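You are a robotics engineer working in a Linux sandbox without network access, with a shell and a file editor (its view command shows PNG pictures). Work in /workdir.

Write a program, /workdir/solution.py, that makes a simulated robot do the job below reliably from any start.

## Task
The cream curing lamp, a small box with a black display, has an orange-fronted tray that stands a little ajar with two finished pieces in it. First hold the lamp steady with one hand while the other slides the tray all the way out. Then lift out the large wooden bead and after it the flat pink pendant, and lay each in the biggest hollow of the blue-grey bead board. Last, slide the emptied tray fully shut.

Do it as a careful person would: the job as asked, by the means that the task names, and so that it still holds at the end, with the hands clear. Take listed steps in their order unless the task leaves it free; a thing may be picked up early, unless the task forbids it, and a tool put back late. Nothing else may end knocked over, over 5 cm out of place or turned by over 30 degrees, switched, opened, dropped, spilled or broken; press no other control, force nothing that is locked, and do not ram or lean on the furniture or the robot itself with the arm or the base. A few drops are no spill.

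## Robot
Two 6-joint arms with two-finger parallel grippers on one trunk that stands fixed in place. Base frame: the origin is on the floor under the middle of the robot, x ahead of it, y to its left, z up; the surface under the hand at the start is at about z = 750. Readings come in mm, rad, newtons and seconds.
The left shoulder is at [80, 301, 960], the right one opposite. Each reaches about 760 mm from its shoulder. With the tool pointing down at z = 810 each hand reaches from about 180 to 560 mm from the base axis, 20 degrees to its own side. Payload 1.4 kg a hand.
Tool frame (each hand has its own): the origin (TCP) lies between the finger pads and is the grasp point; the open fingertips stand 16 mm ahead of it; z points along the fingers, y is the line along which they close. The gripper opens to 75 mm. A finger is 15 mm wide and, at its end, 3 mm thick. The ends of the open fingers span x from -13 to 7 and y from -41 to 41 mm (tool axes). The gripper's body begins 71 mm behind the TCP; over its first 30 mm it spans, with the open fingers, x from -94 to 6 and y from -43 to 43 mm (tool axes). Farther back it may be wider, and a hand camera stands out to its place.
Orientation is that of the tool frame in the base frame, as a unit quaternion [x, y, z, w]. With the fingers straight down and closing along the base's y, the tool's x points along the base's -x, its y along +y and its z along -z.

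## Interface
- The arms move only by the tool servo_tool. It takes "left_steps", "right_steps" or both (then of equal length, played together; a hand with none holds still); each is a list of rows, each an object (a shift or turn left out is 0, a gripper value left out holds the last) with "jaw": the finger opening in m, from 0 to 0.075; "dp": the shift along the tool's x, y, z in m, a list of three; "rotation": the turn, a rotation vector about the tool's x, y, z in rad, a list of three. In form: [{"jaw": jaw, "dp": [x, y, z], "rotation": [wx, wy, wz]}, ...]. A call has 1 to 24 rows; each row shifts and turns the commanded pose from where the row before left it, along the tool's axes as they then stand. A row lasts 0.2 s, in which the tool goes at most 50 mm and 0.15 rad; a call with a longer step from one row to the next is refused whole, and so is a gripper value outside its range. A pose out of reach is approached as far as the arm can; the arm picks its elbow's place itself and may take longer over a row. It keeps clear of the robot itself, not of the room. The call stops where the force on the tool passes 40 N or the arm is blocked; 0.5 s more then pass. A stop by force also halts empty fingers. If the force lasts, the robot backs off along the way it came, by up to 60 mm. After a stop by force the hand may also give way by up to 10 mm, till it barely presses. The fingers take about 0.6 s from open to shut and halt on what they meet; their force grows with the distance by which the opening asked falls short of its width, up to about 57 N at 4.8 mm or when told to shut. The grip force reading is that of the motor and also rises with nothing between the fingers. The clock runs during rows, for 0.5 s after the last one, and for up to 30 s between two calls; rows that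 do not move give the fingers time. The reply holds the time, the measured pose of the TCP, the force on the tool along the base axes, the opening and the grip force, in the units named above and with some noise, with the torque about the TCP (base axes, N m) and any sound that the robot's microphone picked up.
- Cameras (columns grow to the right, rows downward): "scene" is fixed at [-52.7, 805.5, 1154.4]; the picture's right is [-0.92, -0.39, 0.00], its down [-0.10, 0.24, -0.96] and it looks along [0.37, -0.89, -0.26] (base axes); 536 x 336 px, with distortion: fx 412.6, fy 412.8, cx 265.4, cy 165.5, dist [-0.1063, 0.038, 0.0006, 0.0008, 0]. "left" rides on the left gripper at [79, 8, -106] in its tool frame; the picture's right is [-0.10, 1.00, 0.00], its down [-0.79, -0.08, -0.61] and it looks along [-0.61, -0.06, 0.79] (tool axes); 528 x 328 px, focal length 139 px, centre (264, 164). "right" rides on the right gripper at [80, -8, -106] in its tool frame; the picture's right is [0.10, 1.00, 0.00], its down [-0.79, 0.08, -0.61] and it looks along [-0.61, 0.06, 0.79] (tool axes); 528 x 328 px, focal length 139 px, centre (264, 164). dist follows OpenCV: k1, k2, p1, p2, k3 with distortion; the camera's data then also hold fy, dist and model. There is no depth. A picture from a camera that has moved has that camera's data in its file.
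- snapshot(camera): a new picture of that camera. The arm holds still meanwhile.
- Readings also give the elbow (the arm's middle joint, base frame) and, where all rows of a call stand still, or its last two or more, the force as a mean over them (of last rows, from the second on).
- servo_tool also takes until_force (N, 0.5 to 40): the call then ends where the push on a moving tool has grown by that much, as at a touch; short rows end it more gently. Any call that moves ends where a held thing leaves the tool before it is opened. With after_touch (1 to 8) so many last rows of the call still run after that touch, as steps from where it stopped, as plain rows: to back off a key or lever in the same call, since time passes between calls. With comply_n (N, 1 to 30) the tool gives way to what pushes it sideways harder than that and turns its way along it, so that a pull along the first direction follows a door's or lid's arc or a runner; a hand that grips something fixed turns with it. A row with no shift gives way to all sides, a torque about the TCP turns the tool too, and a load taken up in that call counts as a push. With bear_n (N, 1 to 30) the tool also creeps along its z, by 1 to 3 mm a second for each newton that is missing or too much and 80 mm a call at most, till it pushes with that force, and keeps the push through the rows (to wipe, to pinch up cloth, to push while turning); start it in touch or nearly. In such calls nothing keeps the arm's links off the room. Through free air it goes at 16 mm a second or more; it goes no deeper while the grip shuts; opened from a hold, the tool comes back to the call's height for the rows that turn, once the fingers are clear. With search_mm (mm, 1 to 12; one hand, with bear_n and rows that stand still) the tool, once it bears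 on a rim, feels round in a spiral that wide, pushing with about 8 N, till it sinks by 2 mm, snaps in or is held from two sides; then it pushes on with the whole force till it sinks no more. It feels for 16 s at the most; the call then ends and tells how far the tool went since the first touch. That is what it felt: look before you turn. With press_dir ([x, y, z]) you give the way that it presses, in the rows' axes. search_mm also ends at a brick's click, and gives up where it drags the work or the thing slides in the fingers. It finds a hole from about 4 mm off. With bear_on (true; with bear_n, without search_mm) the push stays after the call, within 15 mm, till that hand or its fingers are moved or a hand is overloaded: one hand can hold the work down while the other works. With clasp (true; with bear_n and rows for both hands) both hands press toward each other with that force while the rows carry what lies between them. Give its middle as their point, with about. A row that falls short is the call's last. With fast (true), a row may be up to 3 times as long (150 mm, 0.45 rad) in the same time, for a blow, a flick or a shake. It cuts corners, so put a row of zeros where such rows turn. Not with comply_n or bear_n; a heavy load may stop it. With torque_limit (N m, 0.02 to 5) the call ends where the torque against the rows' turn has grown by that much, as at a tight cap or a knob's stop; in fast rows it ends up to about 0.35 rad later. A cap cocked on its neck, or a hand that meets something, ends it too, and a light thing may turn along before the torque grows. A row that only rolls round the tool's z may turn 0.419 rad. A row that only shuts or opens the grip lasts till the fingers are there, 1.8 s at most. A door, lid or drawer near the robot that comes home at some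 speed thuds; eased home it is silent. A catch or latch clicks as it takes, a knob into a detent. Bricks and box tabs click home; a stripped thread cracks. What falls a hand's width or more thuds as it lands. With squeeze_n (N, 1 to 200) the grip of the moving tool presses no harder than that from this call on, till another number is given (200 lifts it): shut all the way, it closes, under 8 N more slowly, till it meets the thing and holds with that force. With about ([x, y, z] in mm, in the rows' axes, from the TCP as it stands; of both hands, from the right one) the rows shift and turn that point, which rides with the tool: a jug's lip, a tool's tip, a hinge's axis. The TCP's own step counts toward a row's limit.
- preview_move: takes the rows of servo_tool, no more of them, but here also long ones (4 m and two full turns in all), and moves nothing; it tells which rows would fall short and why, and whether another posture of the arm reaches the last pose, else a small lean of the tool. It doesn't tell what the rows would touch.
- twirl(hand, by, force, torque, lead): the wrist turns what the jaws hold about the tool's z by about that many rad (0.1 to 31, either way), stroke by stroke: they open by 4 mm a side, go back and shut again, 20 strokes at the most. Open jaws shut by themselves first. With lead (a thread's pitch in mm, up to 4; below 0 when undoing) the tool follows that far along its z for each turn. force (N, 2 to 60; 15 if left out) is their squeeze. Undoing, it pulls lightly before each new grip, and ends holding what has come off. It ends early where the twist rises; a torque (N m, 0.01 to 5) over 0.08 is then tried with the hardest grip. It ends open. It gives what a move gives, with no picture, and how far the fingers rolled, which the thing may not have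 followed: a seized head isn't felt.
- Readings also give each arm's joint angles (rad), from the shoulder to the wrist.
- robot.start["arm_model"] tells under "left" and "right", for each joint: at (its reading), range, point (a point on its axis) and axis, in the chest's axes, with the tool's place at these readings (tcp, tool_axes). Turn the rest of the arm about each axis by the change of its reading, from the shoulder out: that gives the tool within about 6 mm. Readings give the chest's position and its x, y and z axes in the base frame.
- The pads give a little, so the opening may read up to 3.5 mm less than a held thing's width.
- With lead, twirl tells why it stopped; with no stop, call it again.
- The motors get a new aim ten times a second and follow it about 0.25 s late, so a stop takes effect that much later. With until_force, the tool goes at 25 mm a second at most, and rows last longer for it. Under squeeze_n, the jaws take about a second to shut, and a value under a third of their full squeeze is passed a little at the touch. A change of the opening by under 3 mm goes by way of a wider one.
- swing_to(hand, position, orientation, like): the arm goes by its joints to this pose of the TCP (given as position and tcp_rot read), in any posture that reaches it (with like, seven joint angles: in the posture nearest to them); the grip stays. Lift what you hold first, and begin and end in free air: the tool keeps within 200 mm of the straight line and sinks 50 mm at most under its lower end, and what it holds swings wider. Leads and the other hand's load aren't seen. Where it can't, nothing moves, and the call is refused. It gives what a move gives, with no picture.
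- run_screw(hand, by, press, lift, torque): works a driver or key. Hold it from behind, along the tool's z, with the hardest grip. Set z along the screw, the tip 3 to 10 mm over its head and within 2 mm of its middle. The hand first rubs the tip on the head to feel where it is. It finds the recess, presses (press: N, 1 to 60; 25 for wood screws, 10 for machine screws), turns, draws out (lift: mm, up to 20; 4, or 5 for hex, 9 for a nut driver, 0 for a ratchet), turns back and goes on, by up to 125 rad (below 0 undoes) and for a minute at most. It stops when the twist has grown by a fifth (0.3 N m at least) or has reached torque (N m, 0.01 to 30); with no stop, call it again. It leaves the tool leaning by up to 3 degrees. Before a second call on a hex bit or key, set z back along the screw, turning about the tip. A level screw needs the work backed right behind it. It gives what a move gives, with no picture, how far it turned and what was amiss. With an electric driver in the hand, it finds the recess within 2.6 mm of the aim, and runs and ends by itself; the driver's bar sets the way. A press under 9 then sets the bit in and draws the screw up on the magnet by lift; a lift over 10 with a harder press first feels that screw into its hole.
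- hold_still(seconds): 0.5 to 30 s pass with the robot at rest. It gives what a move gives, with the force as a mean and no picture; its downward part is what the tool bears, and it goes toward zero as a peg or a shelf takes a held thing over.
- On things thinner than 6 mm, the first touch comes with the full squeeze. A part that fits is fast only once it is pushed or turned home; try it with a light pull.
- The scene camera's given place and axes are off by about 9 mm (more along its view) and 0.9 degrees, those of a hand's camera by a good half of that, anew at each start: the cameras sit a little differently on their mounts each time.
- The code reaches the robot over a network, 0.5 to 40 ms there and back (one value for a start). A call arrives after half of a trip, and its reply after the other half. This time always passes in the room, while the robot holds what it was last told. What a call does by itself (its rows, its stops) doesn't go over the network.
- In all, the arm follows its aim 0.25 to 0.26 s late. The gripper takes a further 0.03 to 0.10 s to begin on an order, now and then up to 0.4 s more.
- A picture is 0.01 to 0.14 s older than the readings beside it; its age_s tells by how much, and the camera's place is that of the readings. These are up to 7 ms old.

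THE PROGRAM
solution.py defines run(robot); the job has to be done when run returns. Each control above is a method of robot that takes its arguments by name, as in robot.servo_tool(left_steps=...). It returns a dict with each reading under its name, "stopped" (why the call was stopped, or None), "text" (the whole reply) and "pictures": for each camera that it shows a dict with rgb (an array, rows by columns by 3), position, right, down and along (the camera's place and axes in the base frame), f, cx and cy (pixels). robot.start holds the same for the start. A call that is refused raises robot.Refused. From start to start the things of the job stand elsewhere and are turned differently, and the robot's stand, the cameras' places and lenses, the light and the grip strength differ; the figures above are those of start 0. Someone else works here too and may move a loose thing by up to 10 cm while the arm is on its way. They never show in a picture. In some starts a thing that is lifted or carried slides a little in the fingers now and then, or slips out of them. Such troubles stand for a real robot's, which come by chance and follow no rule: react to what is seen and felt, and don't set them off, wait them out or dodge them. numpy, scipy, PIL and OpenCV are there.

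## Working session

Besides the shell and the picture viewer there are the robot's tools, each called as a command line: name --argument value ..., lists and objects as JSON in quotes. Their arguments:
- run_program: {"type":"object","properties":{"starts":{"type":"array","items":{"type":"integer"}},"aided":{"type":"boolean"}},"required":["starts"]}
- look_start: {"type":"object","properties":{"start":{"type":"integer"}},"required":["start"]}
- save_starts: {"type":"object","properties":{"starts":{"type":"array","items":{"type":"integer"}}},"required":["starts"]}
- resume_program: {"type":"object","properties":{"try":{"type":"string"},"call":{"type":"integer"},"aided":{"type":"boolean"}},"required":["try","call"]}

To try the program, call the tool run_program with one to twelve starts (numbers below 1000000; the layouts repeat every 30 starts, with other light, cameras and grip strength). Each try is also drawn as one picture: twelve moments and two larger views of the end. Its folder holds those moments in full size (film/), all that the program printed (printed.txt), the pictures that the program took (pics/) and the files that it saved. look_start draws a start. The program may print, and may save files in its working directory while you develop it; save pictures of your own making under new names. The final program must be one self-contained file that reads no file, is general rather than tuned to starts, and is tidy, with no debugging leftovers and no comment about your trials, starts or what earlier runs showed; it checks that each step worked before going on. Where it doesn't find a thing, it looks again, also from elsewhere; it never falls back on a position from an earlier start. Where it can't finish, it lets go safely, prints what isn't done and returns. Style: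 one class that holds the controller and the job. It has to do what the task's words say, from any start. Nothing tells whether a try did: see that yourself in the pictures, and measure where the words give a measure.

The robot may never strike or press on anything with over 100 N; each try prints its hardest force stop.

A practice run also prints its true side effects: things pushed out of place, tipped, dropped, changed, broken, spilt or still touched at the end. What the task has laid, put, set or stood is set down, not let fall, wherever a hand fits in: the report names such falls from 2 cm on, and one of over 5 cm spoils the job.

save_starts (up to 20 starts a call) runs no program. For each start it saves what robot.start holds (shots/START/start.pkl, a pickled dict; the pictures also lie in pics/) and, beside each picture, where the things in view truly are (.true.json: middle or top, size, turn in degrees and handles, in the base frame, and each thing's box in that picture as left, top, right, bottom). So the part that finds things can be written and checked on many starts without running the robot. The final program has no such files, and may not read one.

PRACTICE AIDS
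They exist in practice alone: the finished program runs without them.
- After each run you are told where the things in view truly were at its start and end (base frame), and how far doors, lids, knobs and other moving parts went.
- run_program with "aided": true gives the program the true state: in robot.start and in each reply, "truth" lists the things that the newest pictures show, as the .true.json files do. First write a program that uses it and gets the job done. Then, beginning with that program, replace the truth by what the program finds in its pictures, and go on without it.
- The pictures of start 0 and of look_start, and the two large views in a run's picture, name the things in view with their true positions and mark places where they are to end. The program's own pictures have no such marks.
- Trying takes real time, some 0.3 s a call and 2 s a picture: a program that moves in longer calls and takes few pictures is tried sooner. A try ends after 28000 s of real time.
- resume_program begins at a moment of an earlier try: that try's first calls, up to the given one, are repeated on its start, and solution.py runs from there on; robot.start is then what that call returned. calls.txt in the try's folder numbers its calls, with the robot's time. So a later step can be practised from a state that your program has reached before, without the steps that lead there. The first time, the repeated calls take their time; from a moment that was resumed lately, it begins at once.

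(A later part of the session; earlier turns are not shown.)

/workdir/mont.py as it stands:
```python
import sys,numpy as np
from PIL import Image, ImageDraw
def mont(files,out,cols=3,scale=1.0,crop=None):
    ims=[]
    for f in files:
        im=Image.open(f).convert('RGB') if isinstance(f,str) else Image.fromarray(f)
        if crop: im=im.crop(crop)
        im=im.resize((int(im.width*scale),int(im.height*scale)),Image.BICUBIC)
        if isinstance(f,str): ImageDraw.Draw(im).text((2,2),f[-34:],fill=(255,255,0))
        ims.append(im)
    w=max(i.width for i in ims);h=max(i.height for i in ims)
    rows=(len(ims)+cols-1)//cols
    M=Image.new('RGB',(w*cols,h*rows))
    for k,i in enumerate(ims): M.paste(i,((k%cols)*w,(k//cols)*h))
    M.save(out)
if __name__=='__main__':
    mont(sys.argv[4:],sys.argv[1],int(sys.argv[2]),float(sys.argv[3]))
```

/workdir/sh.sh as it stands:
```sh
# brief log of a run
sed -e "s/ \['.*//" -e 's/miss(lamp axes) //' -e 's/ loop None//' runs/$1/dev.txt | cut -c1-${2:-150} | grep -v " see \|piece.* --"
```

run_program --starts '[13,14,21,22,23,24,25,26]' --aided true

```text
start 13: the program ran to its end; ended at 454 s after 233 calls; force stops 0; side effects: uv lamp plug tipped; uv lamp plug was pushed out of place; picture: runs/020_start13/film.png
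truly, at the start (base frame, mm): uv resin lamp middle [386.0, 127.0, 790.0], turned 141.0 degrees; uv lamp tray middle [412.0, 160.0, 768.0], slid to 20.0 (shut 0.0, open 95.0); large wooden bead middle [429.0, 146.0, 771.0], turned 141.0 degrees; near bead board big well top [559.0, -220.0, 754.0], turned 175.0 degrees; resin pendant middle [397.0, 165.0, 766.0], turned 141.0 degrees; uv lamp start key middle [373.0, 175.0, 829.0], slid to -0.0 (shut 0.0, open 2.0); uv resin lamp plug middle [385.0, -9.0, 771.0], turned -90.0 degrees; uv resin lamp cord middle [398.0, 9.0, 772.0]; clear elastic spool middle [467.0, -149.0, 770.0], turned 175.0 degrees; resin pendant middle [613.0, 254.0, 752.0], turned -60.0 degrees; resin pendant middle [623.0, 289.0, 752.0], turned -85.0 degrees; metal bangle middle [625.0, 160.0, 753.0], turned -90.0 degrees; near bead board middle [563.0, -175.0, 757.0], turned 175.0 degrees
truly, at the end (base frame, mm): uv resin lamp middle [385.0, 126.0, 790.0], turned 142.0 degrees; uv lamp tray middle [402.0, 147.0, 768.0], slid to 4.8 (shut 0.0, open 95.0); large wooden bead middle [529.0, -217.0, 761.0], turned 168.0 degrees; near bead board big well top [559.0, -220.0, 754.0], turned 175.0 degrees; resin pendant middle [574.0, -222.0, 756.0], turned 84.0 degrees; uv lamp start key middle [373.0, 174.0, 829.0], slid to -0.0 (shut 0.0, open 2.0); clear elastic spool middle [467.0, -149.0, 770.0], turned 175.0 degrees; lid middle [605.0, -575.0, 815.0], turned -90.0 degrees; resin pendant middle [623.0, 289.0, 752.0], turned -85.0 degrees; hair claw jaw middle [626.0, -426.0, 767.0], turned to -0.0 degrees (shut 0.0, open 38.0); resin pendant middle [613.0, 254.0, 752.0], turned -60.0 degrees; jar of blue pony beads middle [605.0, -575.0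, 784.0], turned -90.0 degrees
truly, parts that move: uv lamp tray slides from 0 (shut) to 95 (open) mm: 20 at the start, 4.2 to 95 on the way, 4.8 at the end; uv lamp start key slides from 0 (shut) to 2 (open) mm: -0 at the start, -0 to -0 on the way, -0 at the end; dial turns from 0 (shut) to 355 (open) degrees: 0 at the start, 0 to 0 on the way, 0 at the end; hair claw jaw turns from 0 (shut) to 38 (open) degrees: -0 at the start, -0 to -0 on the way, -0 at the end; cleaner start key slides from 0 (shut) to 2 (open) mm: -0 at the start, -0 to -0 on the way, -0 at the end; cleaner lid turns from 0 (shut) to 102 (open) degrees: -0 at the start, -0 to -0 on the way, -0 at the end
Not done: shut the tray; see that the bead still lies in the big hollow; see that the pendant still lies in the big hollow.

start 14: the program ran to its end; ended at 297 s after 151 calls; force stops 0; side effects: uv lamp plug tipped; picture: runs/020_start14/film.png
truly, at the start (base frame, mm): uv resin lamp middle [535.0, 115.0, 790.0], turned -59.0 degrees; uv lamp tray middle [499.0, 93.0, 768.0], slid to 20.0 (shut 0.0, open 95.0); large wooden bead middle [488.0, 112.0, 771.0], turned -59.0 degrees; near bead board big well top [630.0, -165.0, 754.0], turned -126.0 degrees; resin pendant middle [511.0, 83.0, 766.0], turned -59.0 degrees; hair claw jaw middle [425.0, -320.0, 767.0], turned to -0.0 degrees (shut 0.0, open 38.0); clear elastic spool middle [521.0, -207.0, 770.0], turned -126.0 degrees; lid middle [304.0, -410.0, 815.0], turned -135.0 degrees; orange segment hair claw middle [427.0, -318.0, 757.0], turned -135.0 degrees; cotton drawstring pouch middle [426.0, -331.0, 752.0], its own corners [[416.0, -254.0, 756.0], [348.0, -325.0, 756.0], [427.0, -404.0,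 750.0], [494.0, -344.0, 752.0]], 100% lying open; uv lamp start key middle [530.0, 65.0, 829.0], slid to -0.0 (shut 0.0, open 2.0); jar of blue pony beads middle [304.0, -410.0, 784.0], turned -135.0 degrees; near bead board middle [594.0, -138.0, 757.0], turned -126.0 degrees; pouch drawstring middle [407.0, -401.0, 752.0]; lid middle [251.0, -463.0, 815.0], turned -135.0 degrees; white triangle scoop middle [615.0, -37.0, 770.0], turned 80.0 degrees
truly, at the end (base frame, mm): uv resin lamp middle [536.0, 115.0, 790.0], turned -60.0 degrees; uv lamp tray middle [517.0, 103.0, 768.0], slid to -0.0 (shut 0.0, open 95.0); large wooden bead middle [611.0, -188.0, 761.0], turned -86.0 degrees; near bead board big well top [630.0, -165.0, 754.0], turned -126.0 degrees; resin pendant middle [647.0, -147.0, 756.0], turned -85.0 degrees; lid middle [251.0, -463.0, 815.0], turned -135.0 degrees; lid middle [304.0, -410.0, 815.0], turned -135.0 degrees; jar of lilac round beads middle [251.0, -463.0, 784.0], turned -135.0 degrees; jar of blue pony beads middle [304.0, -410.0, 784.0], turned -135.0 degrees; teaspoon middle [318.0, -481.0, 757.0], turned -131.0 degrees; pouch drawstring middle [407.0, -401.0, 752.0]; kitchen scale middle [184.0, -629.0, 759.0], turned -135.0 degrees; hair claw jaw middle [425.0, -320.0, 767.0], turned to -0.0 degrees (shut 0.0, open 38.0); kitchen scale tare button middle [84.0, -607.0, 769.0], slid to -0.0 (shut 0.0, open 2.0); cotton drawstring pouch middle [426.0, -331.0, 752.0], its own corners [[416.0, -254.0, 756.0], [348.0, -325.0, 756.0], [427.0, -404.0, 750.0], [494.0, -344.0, 752.0]], 100% lying open; orange segment hair claw middle [427.0, -318.0, 757.0], turned -135.0 degrees
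truly, parts that move: uv lamp tray slides from 0 (shut) to 95 (open) mm: 20 at the start, -0 to 94.5 on the way, -0 at the end; hair claw jaw turns from 0 (shut) to 38 (open) degrees: -0 at the start, -0 to -0 on the way, -0 at the end; uv lamp start key slides from 0 (shut) to 2 (open) mm: -0 at the start, -0 to -0 on the way, -0 at the end; tweezer arm turns from 0 (shut) to 8 (open) degrees: -0 at the start, -0 to -0 on the way, -0 at the end; kitchen scale tare button slides from 0 (shut) to 2 (open) mm: -0 at the start, -0 to -0 on the way, -0 at the end
Trouble: the board is not to be seen where it was.
Trouble: the board is not to be seen where it was.
The job is done.

start 21: the program ran to its end; ended at 488 s after 277 calls; force stops 0; side effects: uv lamp plug tipped; picture: runs/020_start21/film.png
truly, at the start (base frame, mm): uv resin lamp middle [392.0, -23.0, 790.0], turned -11.0 degrees; uv lamp tray middle [384.0, -64.0, 768.0], slid to 20.0 (shut 0.0, open 95.0); large wooden bead middle [362.0, -60.0, 771.0], turned -10.0 degrees; near bead board big well top [638.0, -171.0, 754.0], turned -90.0 degrees; resin pendant middle [399.0, -61.0, 766.0], turned -10.0 degrees; uv lamp start key middle [426.0, -60.0, 829.0], slid to -0.0 (shut 0.0, open 2.0); uv resin lamp cord middle [419.0, 66.0, 769.0]; uv resin lamp plug middle [436.0, 68.0, 771.0], turned -92.0 degrees; clear elastic spool middle [576.0, -269.0, 770.0], turned -90.0 degrees; hair claw jaw middle [576.0, -376.0, 767.0], turned to -0.0 degrees (shut 0.0, open 38.0); orange segment hair claw middle [577.0, -373.0, 757.0], turned -90.0 degrees; cotton drawstring pouch middle [585.0, -383.0, 752.0], its own corners [[524.0, -336.0, 756.0], [526.0, -434.0, 756.0], [637.0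, -434.0, 750.0], [642.0, -345.0, 752.0]], 100% lying open; lid middle [555.0, -525.0, 815.0], turned -90.0 degrees; near bead board middle [593.0, -171.0, 757.0], turned -90.0 degrees; pouch drawstring middle [631.0, -333.0, 753.0]; jar of blue pony beads middle [555.0, -525.0, 784.0], turned -90.0 degrees
truly, at the end (base frame, mm): uv resin lamp middle [393.0, -21.0, 790.0], turned -8.0 degrees; uv lamp tray middle [380.0, -106.0, 768.0], slid to 63.7 (shut 0.0, open 95.0); large wooden bead middle [638.0, -191.0, 761.0], turned -80.0 degrees; near bead board big well top [638.0, -171.0, 754.0], turned -90.0 degrees; resin pendant middle [380.0, -127.0, 766.0], turned -107.0 degrees; lid middle [555.0, -525.0, 815.0], turned -90.0 degrees; jar of blue pony beads middle [555.0, -525.0, 784.0], turned -90.0 degrees; lid middle [555.0, -600.0, 815.0], turned -90.0 degrees; hair claw jaw middle [576.0, -376.0, 767.0], turned to -0.0 degrees (shut 0.0, open 38.0); orange segment hair claw middle [577.0, -373.0, 757.0], turned -90.0 degrees; cotton drawstring pouch middle [585.0, -383.0, 752.0], its own corners [[524.0, -336.0, 756.0], [526.0, -434.0, 756.0], [637.0, -434.0, 750.0], [642.0, -345.0, 752.0]], 100% lying open; jar of lilac round beads middle [555.0, -600.0, 784.0], turned -90.0 degrees; resin pendant middle [573.0, 339.0, 752.0], turned -85.0 degrees; resin pendant middle [563.0, 304.0, 752.0], turned -60.0 degrees; clear elastic spool middle [576.0, -269.0, 770.0], turned -90.0 degrees; dial middle [560.0, 620.0, 798.0], turned to 0.0 degrees (shut 0.0, open 355.0)
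truly, parts that move: uv lamp tray slides from 0 (shut) to 95 (open) mm: 20 at the start, 20 to 95 on the way, 63.7 at the end; uv lamp start key slides from 0 (shut) to 2 (open) mm: -0 at the start, -0 to -0 on the way, -0 at the end; hair claw jaw turns from 0 (shut) to 38 (open) degrees: -0 at the start, -0 to -0 on the way, -0 at the end; tweezer arm turns from 0 (shut) to 8 (open) degrees: -0 at the start, -0 to -0 on the way, -0 at the end; dial turns from 0 (shut) to 355 (open) degrees: 0 at the start, 0 to 0 on the way, 0 at the end; cleaner start key slides from 0 (shut) to 2 (open) mm: -0 at the start, -0 to -0 on the way, -0 at the end
Trouble: the fingers missed the pendant.
Trouble: the fingers missed the pendant.
Trouble: the fingers missed the pendant.
Trouble: the fingers missed the pendant.
Trouble: the fingers missed the pendant.
Trouble: the fingers missed the pendant.
Trouble: the fingers missed the pendant.
Trouble: the fingers missed the pendant.
Trouble: the fingers missed the pendant.
Trouble: the fingers missed the pendant.
Trouble: the fingers missed the pendant.
Trouble: the fingers missed the pendant.
Not done: lay the pendant in the big hollow; shut the tray; see that the bead still lies in the big hollow; see that the pendant still lies in the big hollow.

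start 22: the program ran to its end; ended at 330 s after 173 calls; force stops 0; side effects: uv lamp plug tipped; uv lamp plug was pushed out of place; picture: runs/020_start22/film.png
truly, at the start (base frame, mm): uv resin lamp middle [277.0, -31.0, 790.0], turned 123.0 degrees; uv lamp tray middle [312.0, -8.0, 768.0], slid to 20.0 (shut 0.0, open 95.0); large wooden bead middle [324.0, -26.0, 771.0], turned 123.0 degrees; near bead board big well top [544.0, -188.0, 754.0], turned -95.0 degrees; resin pendant middle [300.0, 2.0, 766.0], turned 123.0 degrees; uv lamp start key middle [280.0, 19.0, 829.0], slid to -0.0 (shut 0.0, open 2.0); uv resin lamp plug middle [256.0, -159.0, 771.0], turned -89.0 degrees; uv resin lamp cord middle [270.0, -139.0, 772.0]; white triangle scoop middle [466.0, -86.0, 770.0], turned 111.0 degrees; near bead board middle [499.0, -184.0, 757.0], turned -95.0 degrees; clear elastic spool middle [472.0, -280.0, 770.0], turned -96.0 degrees; metal bangle middle [475.0, 210.0, 753.0], turned -90.0 degrees; hair claw jaw middle [476.0, -376.0, 767.0], turned to -0.0 degrees (shut 0.0, open 38.0); orange segment hair claw middle [477.0, -373.0, 757.0], turned -90.0 degrees; cotton drawstring pouch middle [485.0, -383.0, 752.0], its own corners [[424.0, -336.0, 756.0], [426.0, -434.0, 756.0], [537.0, -434.0, 750.0], [542.0, -345.0, 752.0]], 100% lying open; resin pendant middle [463.0, 304.0, 752.0], turned -60.0 degrees
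truly, at the end (base frame, mm): uv resin lamp middle [248.0, -59.0, 790.0], turned 118.0 degrees; uv lamp tray middle [288.0, -38.0, 768.0], slid to 22.5 (shut 0.0, open 95.0); large wooden bead middle [541.0, -209.0, 761.0], turned 24.0 degrees; near bead board big well top [544.0, -188.0, 754.0], turned -95.0 degrees; resin pendant middle [540.0, -168.0, 756.0], turned 90.0 degrees; lid middle [455.0, -525.0, 815.0], turned -90.0 degrees; jar of blue pony beads middle [455.0, -525.0, 784.0], turned -90.0 degrees; resin pendant middle [473.0, 339.0, 752.0], turned -85.0 degrees; resin pendant middle [463.0, 304.0, 752.0], turned -60.0 degrees; lid middle [455.0, -600.0, 815.0], turned -90.0 degrees; hair claw jaw middle [476.0, -376.0, 767.0], turned to -0.0 degrees (shut 0.0, open 38.0); orange segment hair claw middle [477.0, -373.0, 757.0], turned -90.0 degrees; uv resin lamp cord middle [238.0, -166.0, 765.0]; cotton drawstring pouch middle [485.0, -383.0, 752.0], its own corners [[424.0, -336.0, 756.0], [426.0, -434.0, 756.0], [537.0, -434.0, 750.0], [542.0, -345.0, 752.0]], 100% lying open; dial middle [460.0, 620.0, 798.0], turned to 0.0 degrees (shut 0.0, open 355.0); jar of lilac round beads middle [455.0, -600.0, 784.0], turned -90.0 degrees
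truly, parts that move: uv lamp tray slides from 0 (shut) to 95 (open) mm: 20 at the start, 17.1 to 95 on the way, 22.5 at the end; uv lamp start key slides from 0 (shut) to 2 (open) mm: -0 at the start, -0 to -0 on the way, -0 at the end; hair claw jaw turns from 0 (shut) to 38 (open) degrees: -0 at the start, -0 to -0 on the way, -0 at the end; dial turns from 0 (shut) to 355 (open) degrees: 0 at the start, 0 to 0 on the way, 0 at the end; tweezer arm turns from 0 (shut) to 8 (open) degrees: -0 at the start, -0 to -0 on the way, -0 at the end; cleaner start key slides from 0 (shut) to 2 (open) mm: -0 at the start, -0 to -0 on the way, -0 at the end
Not done: shut the tray; see that the bead still lies in the big hollow; see that the pendant still lies in the big hollow.

start 23: the program ran to its end; ended at 237 s after 124 calls; force stops 0; side effects: none; picture: runs/020_start23/film.png
truly, at the start (base frame, mm): uv resin lamp middle [273.0, -35.0, 790.0], turned 118.0 degrees; uv lamp tray middle [310.0, -15.0, 768.0], slid to 20.0 (shut 0.0, open 95.0); large wooden bead middle [320.0, -35.0, 771.0], turned 118.0 degrees; near bead board big well top [218.0, -365.0, 754.0], turned -35.0 degrees; resin pendant middle [298.0, -5.0, 766.0], turned 118.0 degrees; uv lamp start key middle [280.0, 14.0, 829.0], slid to -0.0 (shut 0.0, open 2.0); clear elastic spool middle [263.0, -472.0, 770.0], turned -35.0 degrees; uv resin lamp plug middle [194.0, -149.0, 771.0], turned -134.0 degrees; uv resin lamp cord middle [214.0, -148.0, 770.0]; near bead board middle [192.0, -402.0, 757.0], turned -35.0 degrees; metal bangle middle [520.0, -152.0, 753.0], turned -135.0 degrees; long steel tweezers middle [495.0, -566.0, 780.0], turned 2.0 degrees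; pouch drawstring middle [176.0, -576.0, 753.0]; tweezer arm middle [494.0, -577.0, 780.0], turned to -0.0 degrees (shut 0.0, open 8.0); resin pendant middle [578.0, -76.0, 752.0], turned -105.0 degrees; pine bead tray middle [484.0, -574.0, 763.0], turned -135.0 degrees
truly, at the end (base frame, mm): uv resin lamp middle [273.0, -35.0, 790.0], turned 118.0 degrees; uv lamp tray middle [292.0, -25.0, 768.0], slid to -0.0 (shut 0.0, open 95.0); large wooden bead middle [245.0, -384.0, 761.0], turned 139.0 degrees; near bead board big well top [218.0, -365.0, 754.0], turned -34.0 degrees; resin pendant middle [199.0, -354.0, 756.0], turned 95.0 degrees; clear elastic spool middle [263.0, -472.0, 770.0], turned -35.0 degrees; near bead board middle [192.0, -402.0, 757.0], turned -34.0 degrees; pouch drawstring middle [176.0, -576.0, 753.0]; hair claw jaw middle [107.0, -567.0, 767.0], turned to -0.0 degrees (shut 0.0, open 38.0); orange segment hair claw middle [109.0, -566.0, 757.0], turned -135.0 degrees; cotton drawstring pouch middle [108.0, -579.0, 752.0], its own corners [[98.0, -502.0, 756.0], [30.0, -573.0, 756.0], [108.0, -652.0, 750.0], [175.0, -592.0, 752.0]], 100% lying open; long steel tweezers middle [495.0, -566.0, 780.0], turned 2.0 degrees; uv resin lamp plug middle [194.0, -149.0, 771.0], turned -134.0 degrees; tweezer arm middle [494.0, -577.0, 780.0], turned to -0.0 degrees (shut 0.0, open 8.0); uv resin lamp cord middle [214.0, -148.0, 770.0]; pine bead tray middle [484.0, -574.0, 763.0], turned -135.0 degrees
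truly, parts that move: uv lamp tray slides from 0 (shut) to 95 (open) mm: 20 at the start, -0 to 95 on the way, -0 at the end; uv lamp start key slides from 0 (shut) to 2 (open) mm: -0 at the start, -0 to -0 on the way, -0 at the end; tweezer arm turns from 0 (shut) to 8 (open) degrees: -0 at the start, -0 to -0 on the way, -0 at the end; hair claw jaw turns from 0 (shut) to 38 (open) degrees: -0 at the start, -0 to -0 on the way, -0 at the end; cleaner lid turns from 0 (shut) to 102 (open) degrees: -0 at the start, -0 to -0 on the way, -0 at the end; cleaner start key slides from 0 (shut) to 2 (open) mm: -0 at the start, -0 to -0 on the way, -0 at the end; dial turns from 0 (shut) to 355 (open) degrees: 0 at the start, 0 to 0 on the way, 0 at the end
The job is done.

start 24: the program ran to its end; ended at 213 s after 115 calls; force stops 0; side effects: none; picture: runs/020_start24/film.png
truly, at the start (base frame, mm): uv resin lamp middle [312.0, 141.0, 790.0], turned -179.0 degrees; uv lamp tray middle [311.0, 183.0, 768.0], slid to 19.8 (shut 0.0, open 95.0); large wooden bead middle [333.0, 183.0, 771.0], turned -180.0 degrees; near bead board big well top [372.0, -129.0, 754.0], turned 106.0 degrees; resin pendant middle [296.0, 177.0, 766.0], turned -179.0 degrees; uv lamp start key middle [271.0, 170.0, 829.0], slid to -0.0 (shut 0.0, open 2.0); uv resin lamp plug middle [413.0, 91.0, 779.0], turned -98.0 degrees; uv resin lamp cord middle [393.0, 71.0, 762.0]; clear elastic spool middle [406.0, -18.0, 770.0], turned 105.0 degrees; near bead board middle [415.0, -117.0, 757.0], turned 106.0 degrees; metal bangle middle [475.0, 260.0, 753.0], turned -90.0 degrees; resin pendant middle [463.0, 354.0, 752.0], turned -60.0 degrees; resin pendant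 middle [473.0, 389.0, 752.0], turned -85.0 degrees; white triangle scoop middle [482.0, -196.0, 770.0], turned -48.0 degrees; cleaner start key middle [625.0, 258.0, 801.0], slid to -0.0 (shut 0.0, open 2.0); hair claw jaw middle [476.0, -326.0, 767.0], turned to -0.0 degrees (shut 0.0, open 38.0)
truly, at the end (base frame, mm): uv resin lamp middle [312.0, 141.0, 790.0], turned -179.0 degrees; uv lamp tray middle [311.0, 163.0, 768.0], slid to -0.0 (shut 0.0, open 95.0); large wooden bead middle [363.0, -100.0, 761.0], turned 115.0 degrees; near bead board big well top [372.0, -129.0, 754.0], turned 106.0 degrees; resin pendant middle [377.0, -153.0, 756.0], turned 176.0 degrees; lid middle [455.0, -475.0, 815.0], turned -90.0 degrees; uv lamp start key middle [271.0, 170.0, 829.0], slid to -0.0 (shut 0.0, open 2.0); lid middle [455.0, -550.0, 815.0], turned -90.0 degrees; jar of blue pony beads middle [455.0, -475.0, 784.0], turned -90.0 degrees; resin pendant middle [463.0, 354.0, 752.0], turned -60.0 degrees; resin pendant middle [473.0, 389.0, 752.0], turned -85.0 degrees; jar of lilac round beads middle [455.0, -550.0, 784.0], turned -90.0 degrees; hair claw jaw middle [476.0, -326.0, 767.0], turned to -0.0 degrees (shut 0.0, open 38.0); orange segment hair claw middle [477.0, -323.0, 757.0], turned -90.0 degrees; cotton drawstring pouch middle [485.0, -333.0, 752.0], its own corners [[424.0, -286.0, 756.0], [426.0, -384.0, 756.0], [537.0, -384.0, 750.0], [542.0, -295.0, 752.0]], 100% lying open; metal bangle middle [475.0, 260.0, 753.0], turned -90.0 degrees
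truly, parts that move: uv lamp tray slides from 0 (shut) to 95 (open) mm: 19.8 at the start, -0 to 95 on the way, -0 at the end; uv lamp start key slides from 0 (shut) to 2 (open) mm: -0 at the start, -0 to -0 on the way, -0 at the end; cleaner start key slides from 0 (shut) to 2 (open) mm: -0 at the start, -0 to -0 on the way, -0 at the end; hair claw jaw turns from 0 (shut) to 38 (open) degrees: -0 at the start, -0 to -0 on the way, -0 at the end; dial turns from 0 (shut) to 355 (open) degrees: 0 at the start, 0 to 0 on the way, 0 at the end
The job is done.

start 25: the program ran to its end; ended at 356 s after 175 calls; force stops 0; side effects: none; picture: runs/020_start25/film.png
truly, at the start (base frame, mm): uv resin lamp middle [520.0, 123.0, 790.0], turned -118.0 degrees; uv lamp tray middle [483.0, 143.0, 768.0], slid to 20.0 (shut 0.0, open 95.0); large wooden bead middle [494.0, 162.0, 771.0], turned -118.0 degrees; near bead board big well top [596.0, -200.0, 754.0], turned -139.0 degrees; resin pendant middle [481.0, 127.0, 766.0], turned -118.0 degrees; uv lamp start key middle [475.0, 102.0, 829.0], slid to -0.0 (shut 0.0, open 2.0); clear elastic spool middle [481.0, -217.0, 770.0], turned -139.0 degrees; hair claw jaw middle [425.0, -320.0, 767.0], turned to -0.0 degrees (shut 0.0, open 38.0); lid middle [304.0, -410.0, 815.0], turned -135.0 degrees; orange segment hair claw middle [427.0, -318.0, 757.0], turned -135.0 degrees; near bead board middle [566.0, -166.0, 757.0], turned -139.0 degrees; cotton drawstring pouch middle [426.0, -331.0, 752.0], its own corners [[416.0, -254.0, 756.0], [348.0, -325.0, 756.0], [427.0, -404.0, 750.0], [493.0, -344.0, 752.0]], 100% lying open; jar of blue pony beads middle [304.0, -410.0, 784.0],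 turned -135.0 degrees; white triangle scoop middle [609.0, -72.0, 770.0], turned 67.0 degrees; uv resin lamp plug middle [607.0, 53.0, 771.0], turned -133.0 degrees; lid middle [251.0, -463.0, 815.0], turned -135.0 degrees
truly, at the end (base frame, mm): uv resin lamp middle [520.0, 123.0, 790.0], turned -118.0 degrees; uv lamp tray middle [501.0, 133.0, 768.0], slid to -0.0 (shut 0.0, open 95.0); large wooden bead middle [572.0, -215.0, 761.0], turned -174.0 degrees; near bead board big well top [596.0, -200.0, 754.0], turned -139.0 degrees; resin pendant middle [609.0, -188.0, 756.0], turned -127.0 degrees; lid middle [251.0, -463.0, 815.0], turned -135.0 degrees; lid middle [304.0, -410.0, 815.0], turned -135.0 degrees; jar of lilac round beads middle [251.0, -463.0, 784.0], turned -135.0 degrees; jar of blue pony beads middle [304.0, -410.0, 784.0], turned -135.0 degrees; teaspoon middle [318.0, -481.0, 757.0], turned -131.0 degrees; pouch drawstring middle [407.0, -401.0, 752.0]; hair claw jaw middle [425.0, -320.0, 767.0], turned to -0.0 degrees (shut 0.0, open 38.0); cotton drawstring pouch middle [426.0, -331.0, 752.0], its own corners [[416.0, -254.0, 756.0], [348.0, -325.0, 756.0], [427.0, -404.0, 750.0], [493.0, -344.0, 752.0]], 100% lying open; orange segment hair claw middle [427.0, -318.0, 757.0], turned -135.0 degrees; kitchen scale middle [184.0, -629.0, 759.0], turned -135.0 degrees; kitchen scale tare button middle [84.0, -607.0, 769.0], slid to -0.0 (shut 0.0, open 2.0)
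truly, parts that move: uv lamp tray slides from 0 (shut) to 95 (open) mm: 20 at the start, -0 to 95 on the way, -0 at the end; uv lamp start key slides from 0 (shut) to 2 (open) mm: -0 at the start, -0 to -0 on the way, -0 at the end; hair claw jaw turns from 0 (shut) to 38 (open) degrees: -0 at the start, -0 to -0 on the way, -0 at the end; cleaner start key slides from 0 (shut) to 2 (open) mm: -0 at the start, -0 to -0 on the way, -0 at the end; tweezer arm turns from 0 (shut) to 8 (open) degrees: -0 at the start, -0 to -0 on the way, -0 at the end; kitchen scale tare button slides from 0 (shut) to 2 (open) mm: -0 at the start, -0 to -0 on the way, -0 at the end
Trouble: the bead is no longer where it was.
Trouble: the bead is no longer where it was.
The job is done.

start 26: the program ran to its end; ended at 289 s after 142 calls; force stops 0; side effects: none; picture: runs/020_start26/film.png
truly, at the start (base frame, mm): uv resin lamp middle [323.0, 236.0, 790.0], turned -3.0 degrees; uv lamp tray middle [321.0, 194.0, 768.0], slid to 20.0 (shut 0.0, open 95.0); large wooden bead middle [299.0, 195.0, 771.0], turned -3.0 degrees; near bead board big well top [459.0, -48.0, 754.0], turned 7.0 degrees; resin pendant middle [336.0, 198.0, 766.0], turned -3.0 degrees; uv lamp start key middle [361.0, 204.0, 829.0], slid to -0.0 (shut 0.0, open 2.0); uv resin lamp cord middle [324.0, 324.0, 768.0]; uv resin lamp plug middle [440.0, 320.0, 771.0], turned -90.0 degrees; white triangle scoop middle [376.0, -146.0, 770.0], turned -147.0 degrees; resin pendant middle [513.0, 355.0, 752.0], turned -60.0 degrees; metal bangle middle [525.0, 260.0, 753.0], turned -90.0 degrees; resin pendant middle [523.0, 389.0, 752.0], turned -85.0 degrees; near bead board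 middle [464.0, -92.0, 757.0], turned 7.0 degrees; clear elastic spool middle [564.0, -98.0, 770.0], turned 7.0 degrees; cleaner start key middle [675.0, 258.0, 801.0], slid to -0.0 (shut 0.0, open 2.0); finger ring middle [669.0, 484.0, 760.0], turned -50.0 degrees
truly, at the end (base frame, mm): uv resin lamp middle [323.0, 236.0, 790.0], turned -3.0 degrees; uv lamp tray middle [322.0, 214.0, 768.0], slid to -0.0 (shut 0.0, open 95.0); large wooden bead middle [430.0, -52.0, 761.0], turned 29.0 degrees; near bead board big well top [459.0, -48.0, 754.0], turned 7.0 degrees; resin pendant middle [480.0, -45.0, 756.0], turned -19.0 degrees; uv lamp start key middle [361.0, 204.0, 829.0], slid to -0.0 (shut 0.0, open 2.0); uv resin lamp plug middle [440.0, 320.0, 771.0], turned -90.0 degrees; lid middle [505.0, -475.0, 815.0], turned -90.0 degrees; lid middle [505.0, -550.0, 815.0], turned -90.0 degrees; jar of blue pony beads middle [505.0, -475.0, 784.0], turned -90.0 degrees; resin pendant middle [513.0, 355.0, 752.0], turned -60.0 degrees; resin pendant middle [523.0, 389.0, 752.0], turned -85.0 degrees; jar of lilac round beads middle [505.0, -550.0, 784.0], turned -90.0 degrees; white triangle scoop middle [376.0, -145.0, 770.0], turned -147.0 degrees; hair claw jaw middle [526.0, -326.0, 767.0], turned to -0.0 degrees (shut 0.0, open 38.0); metal bangle middle [525.0, 260.0, 753.0], turned -90.0 degrees
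truly, parts that move: uv lamp tray slides from 0 (shut) to 95 (open) mm: 20 at the start, -0 to 95 on the way, -0 at the end; uv lamp start key slides from 0 (shut) to 2 (open) mm: -0 at the start, -0 to -0 on the way, -0 at the end; cleaner start key slides from 0 (shut) to 2 (open) mm: -0 at the start, -0 to -0 on the way, -0 at the end; dial turns from 0 (shut) to 355 (open) degrees: 0 at the start, 0 to 0 on the way, 0 at the end; hair claw jaw turns from 0 (shut) to 38 (open) degrees: -0 at the start, -0 to -0 on the way, -0 at the end; cleaner lid turns from 0 (shut) to 102 (open) degrees: -0 at the start, -0 to -0 on the way, -0 at the end; tweezer arm turns from 0 (shut) to 8 (open) degrees: -0 at the start, -0 to -0 on the way, -0 at the end
The job is done.
```

```bash
cd /workdir && cat t20.py; for s in 13 14 21 22; do echo == $s; python3 t20.py 020_start$s; done
```

```text
import pickle,sys
for run in sys.argv[1:]:
  log=pickle.load(open(f'runs/{run}/log.pkl','rb')); t=0; last=None; print(run)
  for i,(n,k,r) in enumerate(log):
    t=r.get('time_s',t)
    if r.get('pictures'):
        T={t['name']:t for t in r.get('truth',[]) or []}
        o=[(n[-5:],T[n]['centre'],T[n].get('yaw')) for n in ('uv resin lamp','uv resin lamp plug','uv resin lamp cord') if n in T]
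        if o!=last and len(o)>1: print(i,round(t),list(r['pictures']),*o)
        last=o
== 13
020_start13
0 0 ['scene', 'right', 'left'] (' lamp', [386.0, 127.0, 790.0], 141.0) (' plug', [385.0, -9.0, 771.0], -90.0) (' cord', [398.0, 9.0, 772.0], None)
270 329 ['left'] (' lamp', [386.0, 127.0, 790.0], 142.0) (' plug', [357.0, 9.0, 776.0], -173.0) (' cord', [401.0, 5.0, 770.0], None)
285 350 ['left'] (' lamp', [386.0, 127.0, 790.0], 142.0) (' plug', [357.0, 9.0, 777.0], -173.0) (' cord', [401.0, 6.0, 770.0], None)
318 408 ['left'] (' lamp', [386.0, 126.0, 790.0], 142.0) (' plug', [357.0, 9.0, 777.0], -173.0) (' cord', [401.0, 6.0, 771.0], None)
333 429 ['left'] (' lamp', [385.0, 126.0, 790.0], 142.0) (' plug', [357.0, 10.0, 777.0], -173.0) (' cord', [401.0, 6.0, 771.0], None)
== 14
020_start14
14 12 ['right'] (' lamp', [535.0, 115.0, 790.0], -59.0) (' plug', [632.0, 141.0, 771.0], -138.0) (' cord', [619.0, 152.0, 769.0], None)
32 44 ['right'] (' lamp', [536.0, 115.0, 790.0], -59.0) (' plug', [632.0, 141.0, 771.0], -138.0) (' cord', [619.0, 152.0, 769.0], None)
94 127 ['left'] (' lamp', [536.0, 115.0, 790.0], -60.0) (' plug', [643.0, 150.0, 772.0], 172.0) (' cord', [632.0, 154.0, 766.0], None)
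126 162 ['right'] (' lamp', [536.0, 115.0, 790.0], -60.0) (' plug', [643.0, 150.0, 772.0], 172.0) (' cord', [632.0, 154.0, 766.0], None)
199 234 ['right'] (' lamp', [536.0, 115.0, 790.0], -60.0) (' plug', [643.0, 150.0, 772.0], 172.0) (' cord', [632.0, 154.0, 766.0], None)
212 245 ['left'] (' lamp', [536.0, 115.0, 790.0], -60.0) (' plug', [643.0, 150.0, 772.0], 172.0) (' cord', [632.0, 154.0, 766.0], None)
== 21
020_start21
0 0 ['scene', 'right', 'left'] (' lamp', [392.0, -23.0, 790.0], -11.0) (' plug', [436.0, 68.0, 771.0], -92.0) (' cord', [419.0, 66.0, 769.0], None)
14 14 ['right'] (' lamp', [392.0, -23.0, 790.0], -11.0) (' plug', [436.0, 68.0, 771.0], -92.0) (' cord', [419.0, 66.0, 769.0], None)
105 110 ['right'] (' lamp', [392.0, -23.0, 790.0], -11.0) (' plug', [436.0, 68.0, 771.0], -92.0) (' cord', [419.0, 66.0, 769.0], None)
134 137 ['right'] (' lamp', [392.0, -23.0, 790.0], -10.0) (' plug', [430.0, 71.0, 769.0], -117.0) (' cord', [420.0, 73.0, 768.0], None)
166 170 ['right'] (' lamp', [392.0, -23.0, 790.0], -10.0) (' plug', [428.0, 69.0, 769.0], -114.0) (' cord', [419.0, 72.0, 768.0], None)
199 205 ['right'] (' lamp', [392.0, -23.0, 790.0], -10.0) (' plug', [428.0, 69.0, 770.0], -113.0) (' cord', [418.0, 72.0, 768.0], None)
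228 232 ['right'] (' lamp', [392.0, -23.0, 790.0], -10.0) (' plug', [428.0, 70.0, 771.0], -112.0) (' cord', [418.0, 74.0, 767.0], None)
258 260 ['right'] (' lamp', [392.0, -22.0, 790.0], -10.0) (' plug', [428.0, 70.0, 771.0], -114.0) (' cord', [418.0, 74.0, 767.0], None)
290 291 ['right'] (' lamp', [392.0, -22.0, 790.0], -9.0) (' plug', [428.0, 70.0, 772.0], -115.0) (' cord', [418.0, 74.0, 767.0], None)
319 318 ['right'] (' lamp', [392.0, -22.0, 790.0], -9.0) (' plug', [428.0, 69.0, 771.0], -117.0) (' cord', [418.0, 73.0, 767.0], None)
352 352 ['right'] (' lamp', [392.0, -22.0, 790.0], -9.0) (' plug', [428.0, 70.0, 772.0], -117.0) (' cord', [418.0, 75.0, 766.0], None)
381 379 ['right'] (' lamp', [392.0, -22.0, 790.0], -9.0) (' plug', [427.0, 72.0, 773.0], -118.0) (' cord', [418.0, 77.0, 765.0], None)
413 412 ['right'] (' lamp', [393.0, -22.0, 790.0], -9.0) (' plug', [426.0, 74.0, 773.0], -119.0) (' cord', [418.0, 78.0, 764.0], None)
445 444 ['right'] (' lamp', [393.0, -21.0, 790.0], -9.0) (' plug', [425.0, 75.0, 773.0], -121.0) (' cord', [417.0, 79.0, 763.0], None)
== 22
020_start22
0 0 ['scene', 'right', 'left'] (' lamp', [277.0, -31.0, 790.0], 123.0) (' plug', [256.0, -159.0, 771.0], -89.0) (' cord', [270.0, -139.0, 772.0], None)
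53 75 ['left'] (' lamp', [277.0, -31.0, 790.0], 123.0) (' plug', [216.0, -151.0, 774.0], -153.0) (' cord', [272.0, -145.0, 764.0], None)
104 128 ['right'] (' lamp', [277.0, -31.0, 790.0], 123.0) (' plug', [216.0, -151.0, 774.0], -153.0) (' cord', [272.0, -145.0, 764.0], None)
151 170 ['right'] (' lamp', [277.0, -31.0, 790.0], 123.0) (' plug', [216.0, -151.0, 774.0], -153.0) (' cord', [272.0, -145.0, 764.0], None)
156 182 ['left'] (' lamp', [277.0, -31.0, 790.0], 123.0) (' cord', [272.0, -145.0, 764.0], None)
173 207 ['left'] (' lamp', [268.0, -38.0, 790.0], 127.0) (' plug', [218.0, -154.0, 771.0], -154.0) (' cord', [270.0, -150.0, 762.0], None)
192 231 ['left'] (' lamp', [260.0, -44.0, 790.0], 125.0) (' plug', [214.0, -154.0, 772.0], -164.0) (' cord', [260.0, -156.0, 763.0], None)
211 255 ['left'] (' lamp', [253.0, -49.0, 790.0], 124.0) (' plug', [209.0, -153.0, 773.0], -172.0) (' cord', [251.0, -160.0, 764.0], None)
230 279 ['left'] (' lamp', [251.0, -52.0, 790.0], 123.0) (' plug', [207.0, -153.0, 773.0], -176.0) (' cord', [247.0, -162.0, 764.0], None)
249 303 ['left'] (' lamp', [250.0, -55.0, 790.0], 121.0) (' plug', [206.0, -153.0, 773.0], -179.0) (' cord', [244.0, -164.0, 765.0], None)
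```

```bash
cd /workdir && sh sh.sh 020_start13 140; cat t34.py
```

```text
[24 t32] plan 0.5 left [ 0.6  7.5  3.1 -0.  -0.1 -0. ] [ 6.8 43.7 94.7] 0.2
[33 t54] hold right [-0.6  0.6  0.5] F [ 1.1 -0.6  7.1] slant 11.2 w 0.0
[42 t63] hook left [-0.1 -0.6 -0.4] F [-1.1  0.9  0.9] slant 4.1 w 40.0
[44 t65] under way left [-1.2 -2.8  1.8] F [3.9 3.4 0.1] slant 4.4 w 40.0
[47 t70] leaned left [-0.8  2.  -0. ] F [5.6 3.9 1.3] slant 5.1 w 40.1
[61 t88] piece left pendant tray [  15.4 -114.4   14. ] loop 90.0 err [-8.3  9.7  0.2] 1
[62 t88] piece left bead tray [ -21.9 -116.1   14. ] err [-9.8  7.2 -4.9] 1
[67 t96] relay [510.  10.   0.] 75.922485 0.8 0.6
[67 t96] relay [560.   0.   0.] 72.99225 1.9 1.6
[67 t96] relay [380. -70.   0.] 41.945744 3.6 2.2
[67 t96] relay [320.  40.   0.] 38.445744 5.6 6.1
[67 t96] relay [330. -50.   0.] 36.453495 3.9 3.3
[67 t96] carry left 1.4 0.1 0.3 [510.  10.   0.]
[70 t101] piece left bead tray [ -23. -119.   14.] err [-8.5  9.3 -4.8] 1
[74 t103] piece left bead tray [ -22.1 -117.5   14. ] err [-10.6   9.   -4.9] 1
[78 t108] lower left [-0.1 -0.4 -3.5] F [ 0.7 -0.7  2.4] slant 17.2 w 35.0
[80 t108] pick left [-0.1 -1.3 -4.2] F [ 1.6 -0.   0.4] slant 17.2 w 35.0
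[82 t110] gripped left [ 0.2 -0.2 -4.3] F [2.  1.  1.1] slant 17.2 w 17.6
[92 t125] lower left [-0.5 -1.5 -7.8] F [ 1.1 -0.7  3.5] slant 22.9 w 17.6
[94 t126] lower left [ 0.3  2.  -7. ] F [5.8 0.5 4.7] slant 22.9 w 17.6
[96 t127] lower left [ 2.1 -1.4 -7. ] F [ 5.9 -0.2  3.2] slant 22.9 w 17.6
[98 t128] lay left [ 1.8  0.  -7.9] F [10.6  0.1  0.8] slant 22.9 w 17.6
[107 t137] piece left bead table [515.   11.7   0. ] err [-4.   7.7 -7. ] 1
[108 t137] carry right 0.8 0.6 0.4 []
[112 t149] piece right bead table [511.8  17.3   0. ] err [-7.2 13.3 -7. ] 1
[115 t152] piece right bead table [512.3  17.7   0. ] err [-6.7 13.7 -7. ] 1
[119 t156] lower right [-0.5 -1.8 -3.1] F [-0.6 -0.2  1.1] slant 22.9 w 35.0
[121 t156] pick right [-0.4 -1.6 -2. ] F [-1.6 -4.1 -0.1] slant 22.9 w 35.0
[123 t159] gripped right [-0.1 -1.6 -1.6] F [-0.3 -2.9  1.4] slant 22.9 w 17.9
[136 t172] lower right [ 1.  -1.1 -1.5] F [-0.1 -1.1  0.1] slant 22.9 w 17.9
[138 t173] lay right [ 1.5  0.2 -2.7] F [-0.7 -1.1  0.4] slant 22.9 w 17.9
[147 t182] piece right bead big hollow [30.1 44.   4. ] err [-1.3 12.8 -7.1] 1
[155 t192] piece left pendant tray [  15.1 -114.5   14. ] loop 90.0 err [-10.3  12.1   0.1] 1
[159 t196] relay [500.  10.   0.] 70.0 1.4 0.8
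[159 t196] relay [380. -70.   0.] 43.937992 4.9 2.5
[159 t196] relay [550.  10.   0.] 73.976746 2.8 1.6
[159 t196] relay [330. -50.   0.] 37.953495 5.1 4.1
[159 t196] relay [320.  40.   0.] 34.461246 6.9 6.1
[159 t196] carry left 2.1 0.9 0.3 [500.  10.   0.]
[162 t201] piece left pendant tray [  14.4 -116.9   14. ] loop 90.0 err [-8.8 13.5 -0.1] 1
[166 t203] piece left pendant tray [  14.3 -116.6   14. ] loop 80.0 err [-8.9 13.1 -0.4] 1
[171 t210] lower left [-0.3  1.1 -1.7] F [-0.3  0.   1.5] slant 17.2 w 42.8
[173 t211] lower left [-1.9 -0.4  1.1] F [-1.1 -0.6  0.7] slant 17.2 w 42.8
[175 t212] pick left [-1.9 -0.4  1.1] F [-1.5 -0.4  0.2] slant 17.2 w 42.8
[177 t214] gripped left [-2.  -0.3  1.1] F [0.5 0.5 1.1] slant 17.2 w 25.7
[183 t224] piece left bead big hollow [20.8 58.8  4. ] err [ 6.6 -2.1 -7.2] 1
[187 t229] lower left [-1.6  1.  -1.2] F [-2.6 -0.5  2.7] slant 17.2 w 25.7
[189 t230] lower left [ 2.2 -1.6 -1.3] F [ 8.8 -0.3  1.8] slant 17.2 w 25.7
[191 t231] lower left [ 2.1  0.7 -1.6] F [-6.8  0.6  3.2] slant 17.2 w 25.7
[193 t232] lay left [ 1.5  1.  -2.5] F [-1.8  0.   0.4] slant 17.2 w 25.7
[202 t241] piece left pendant table [503.   10.9   0. ] loop 200.0 err [ 1.  11.9 -2. ] 1
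[203 t241] carry right 1.4 1.1 0.4 []
[207 t253] piece right pendant table [499.2  15.    0. ] loop 200.0 err [-2.8 16.  -2. ] 1
[210 t255] piece right pendant table [500.2  14.8   0. ] loop 200.0 err [-1.8 15.8 -2. ] 1
[216 t262] lower right [-1.3 -0.9 -2.5] F [1.3 4.2 3.7] slant 22.9 w 43.6
[218 t263] lower right [-0.1 -1.5 -2.1] F [3.8 7.7 3.1] slant 22.9 w 43.6
[220 t264] lower right [-0.4 -2.3 -1.1] F [2.9 7.3 3.8] slant 22.9 w 43.5
[222 t265] pick right [-1.2 -1.5 -2.6] F [3.6 8.1 0.5] slant 22.9 w 43.5
[224 t267] gripped right [ 0.9 -0.7 -2.8] F [1.9 5.  0.4] slant 22.9 w 25.7
[233 t276] piece right bead big hollow [30.1 43.4  4. ] err [-1.4 12.2 -7.1] 1
[237 t280] lower right [-0.5 -0.1 -2. ] F [-0.1  0.9  1.7] slant 22.9 w 25.7
[239 t281] lay right [ 0.1  0.4 -0.4] F [-2.6 -3.6  0.6] slant 22.9 w 25.7
[247 t289] piece right bead big hollow [31.2 42.4  4. ] err [-2.6 13.7 -7.1] 1
[248 t289] piece right pendant big hollow [-16.8  43.    4. ] loop 0.0 err [ 0.2 15.2 -2.5] 1
[254 t301] shut plan 0.6 left [29.4 37.6 -2.5 -0.1 -0.2  0.1 -0.1]
[254 t301] shut plan 115.3 right [-21.6  44.3  -3.1  -0.1   0.5   0.2   0.3]
[261 t313] front left [ 0.5  2.3 -3.7] F [-1.6 -0.2  1.5] slant 17.4 w 0.0
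[265 t322] leaned left [0.5 0.8 0.7] F [-2.6 -4.2 -1.6] slant 14.9 w 0.0
[271 t329] shut plan 0.6 left [-22.1  38.7  -3.1   0.2  -0.3  -0.1   0.1]
[271 t329] shut plan 56.7 right [43.3 43.5  0.3 -0.2 -0.4  0.3 -0.1]
[277 t341] front left [ 0.3  0.8 -0.6] F [-2.1 -1.8  2.8] slant 11.7 w 0.0
[280 t344] leaned left [0.9 2.1 1.3] F [-2.9 -4.5 -0.7] slant 21.6 w 0.0
[286 t350] shut plan 0.6 left [20.4 37.2 -0.6 -0.2  0.2  0.1 -0.1]
[286 t350] shut plan 71.7 right [47.7 41.2  0.3 -0.  -0.3  0.2 -0.1]
[293 t368] front left [-0.2 -0.  -0.3] F [ 0.5 -0.3  2.2] slant 11.0 w 0.0
[296 t372] leaned left [0.8 0.9 0.7] F [-1.4 -4.7 -1.5] slant 17.9 w 0.0
[303 t385] shut plan 0.5 left [-23.6  35.3  -2.8  -0.1  -0.3   0.    0.1]
[303 t385] shut plan 89.9 right [23.4 46.  -1.5  0.5  0.1  0.1  0.2]
[310 t398] front left [ 1.7  1.1 -3.3] F [-1.1  0.   1.9] slant 13.7 w 0.7
[313 t402] leaned left [1.5 2.5 0.6] F [-9.7 -6.4  0.2] slant 17.6 w 0.6
[319 t408] shut plan 0.5 left [-21.2  40.4  -3.1   0.   -0.3   0.   -0.1]
[319 t408] shut plan 87.7 right [-33.8  45.9  -3.1   0.1   0.4   0.    0.1]
[325 t419] front left [-1.8  1.1 -1. ] F [ 1.3 -0.2  2. ] slant 23.4 w 0.1
[328 t422] leaned left [0.4 0.8 1.6] F [-4.8 -4.4 -0.5] slant 16.9 w 0.0
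[334 t429] shut plan 0.5 left [-21.3  40.9  -3.1   0.   -0.3   0.2  -0. ]
[334 t429] shut plan 61.7 right [38.6 42.9  0.2 -0.1 -0.4  0.1 -0. ]
[341 t443] front left [ 1.2  1.  -1.4] F [ 0.7 -0.6  1.5] slant 20.2 w 0.1
[344 t446] leaned left [1.2 0.9 1.4] F [-4.5 -4.  -0.3] slant 16.3 w 0.0
"""pictures of a run at log indices: run i1 i2 ... (crop option c=x,y,w,h)"""
import pickle,sys,numpy as np,cv2
from mont import mont
log=pickle.load(open(f'runs/{sys.argv[1]}/log.pkl','rb')); ims=[]
for a in sys.argv[2:]:
    i=int(a)
    while not log[i][2].get('pictures'): i-=1
    for c,p in log[i][2]['pictures'].items():
        im=p['rgb'][:328,:528].copy(); cv2.putText(im,f'{i} {c}',(4,14),0,.5,(255,255,0),1); ims.append(im); break
mont(ims,'/tmp/a.png',2 if len(ims)<=4 else 3,1.5 if len(ims)<=4 else 1)
```

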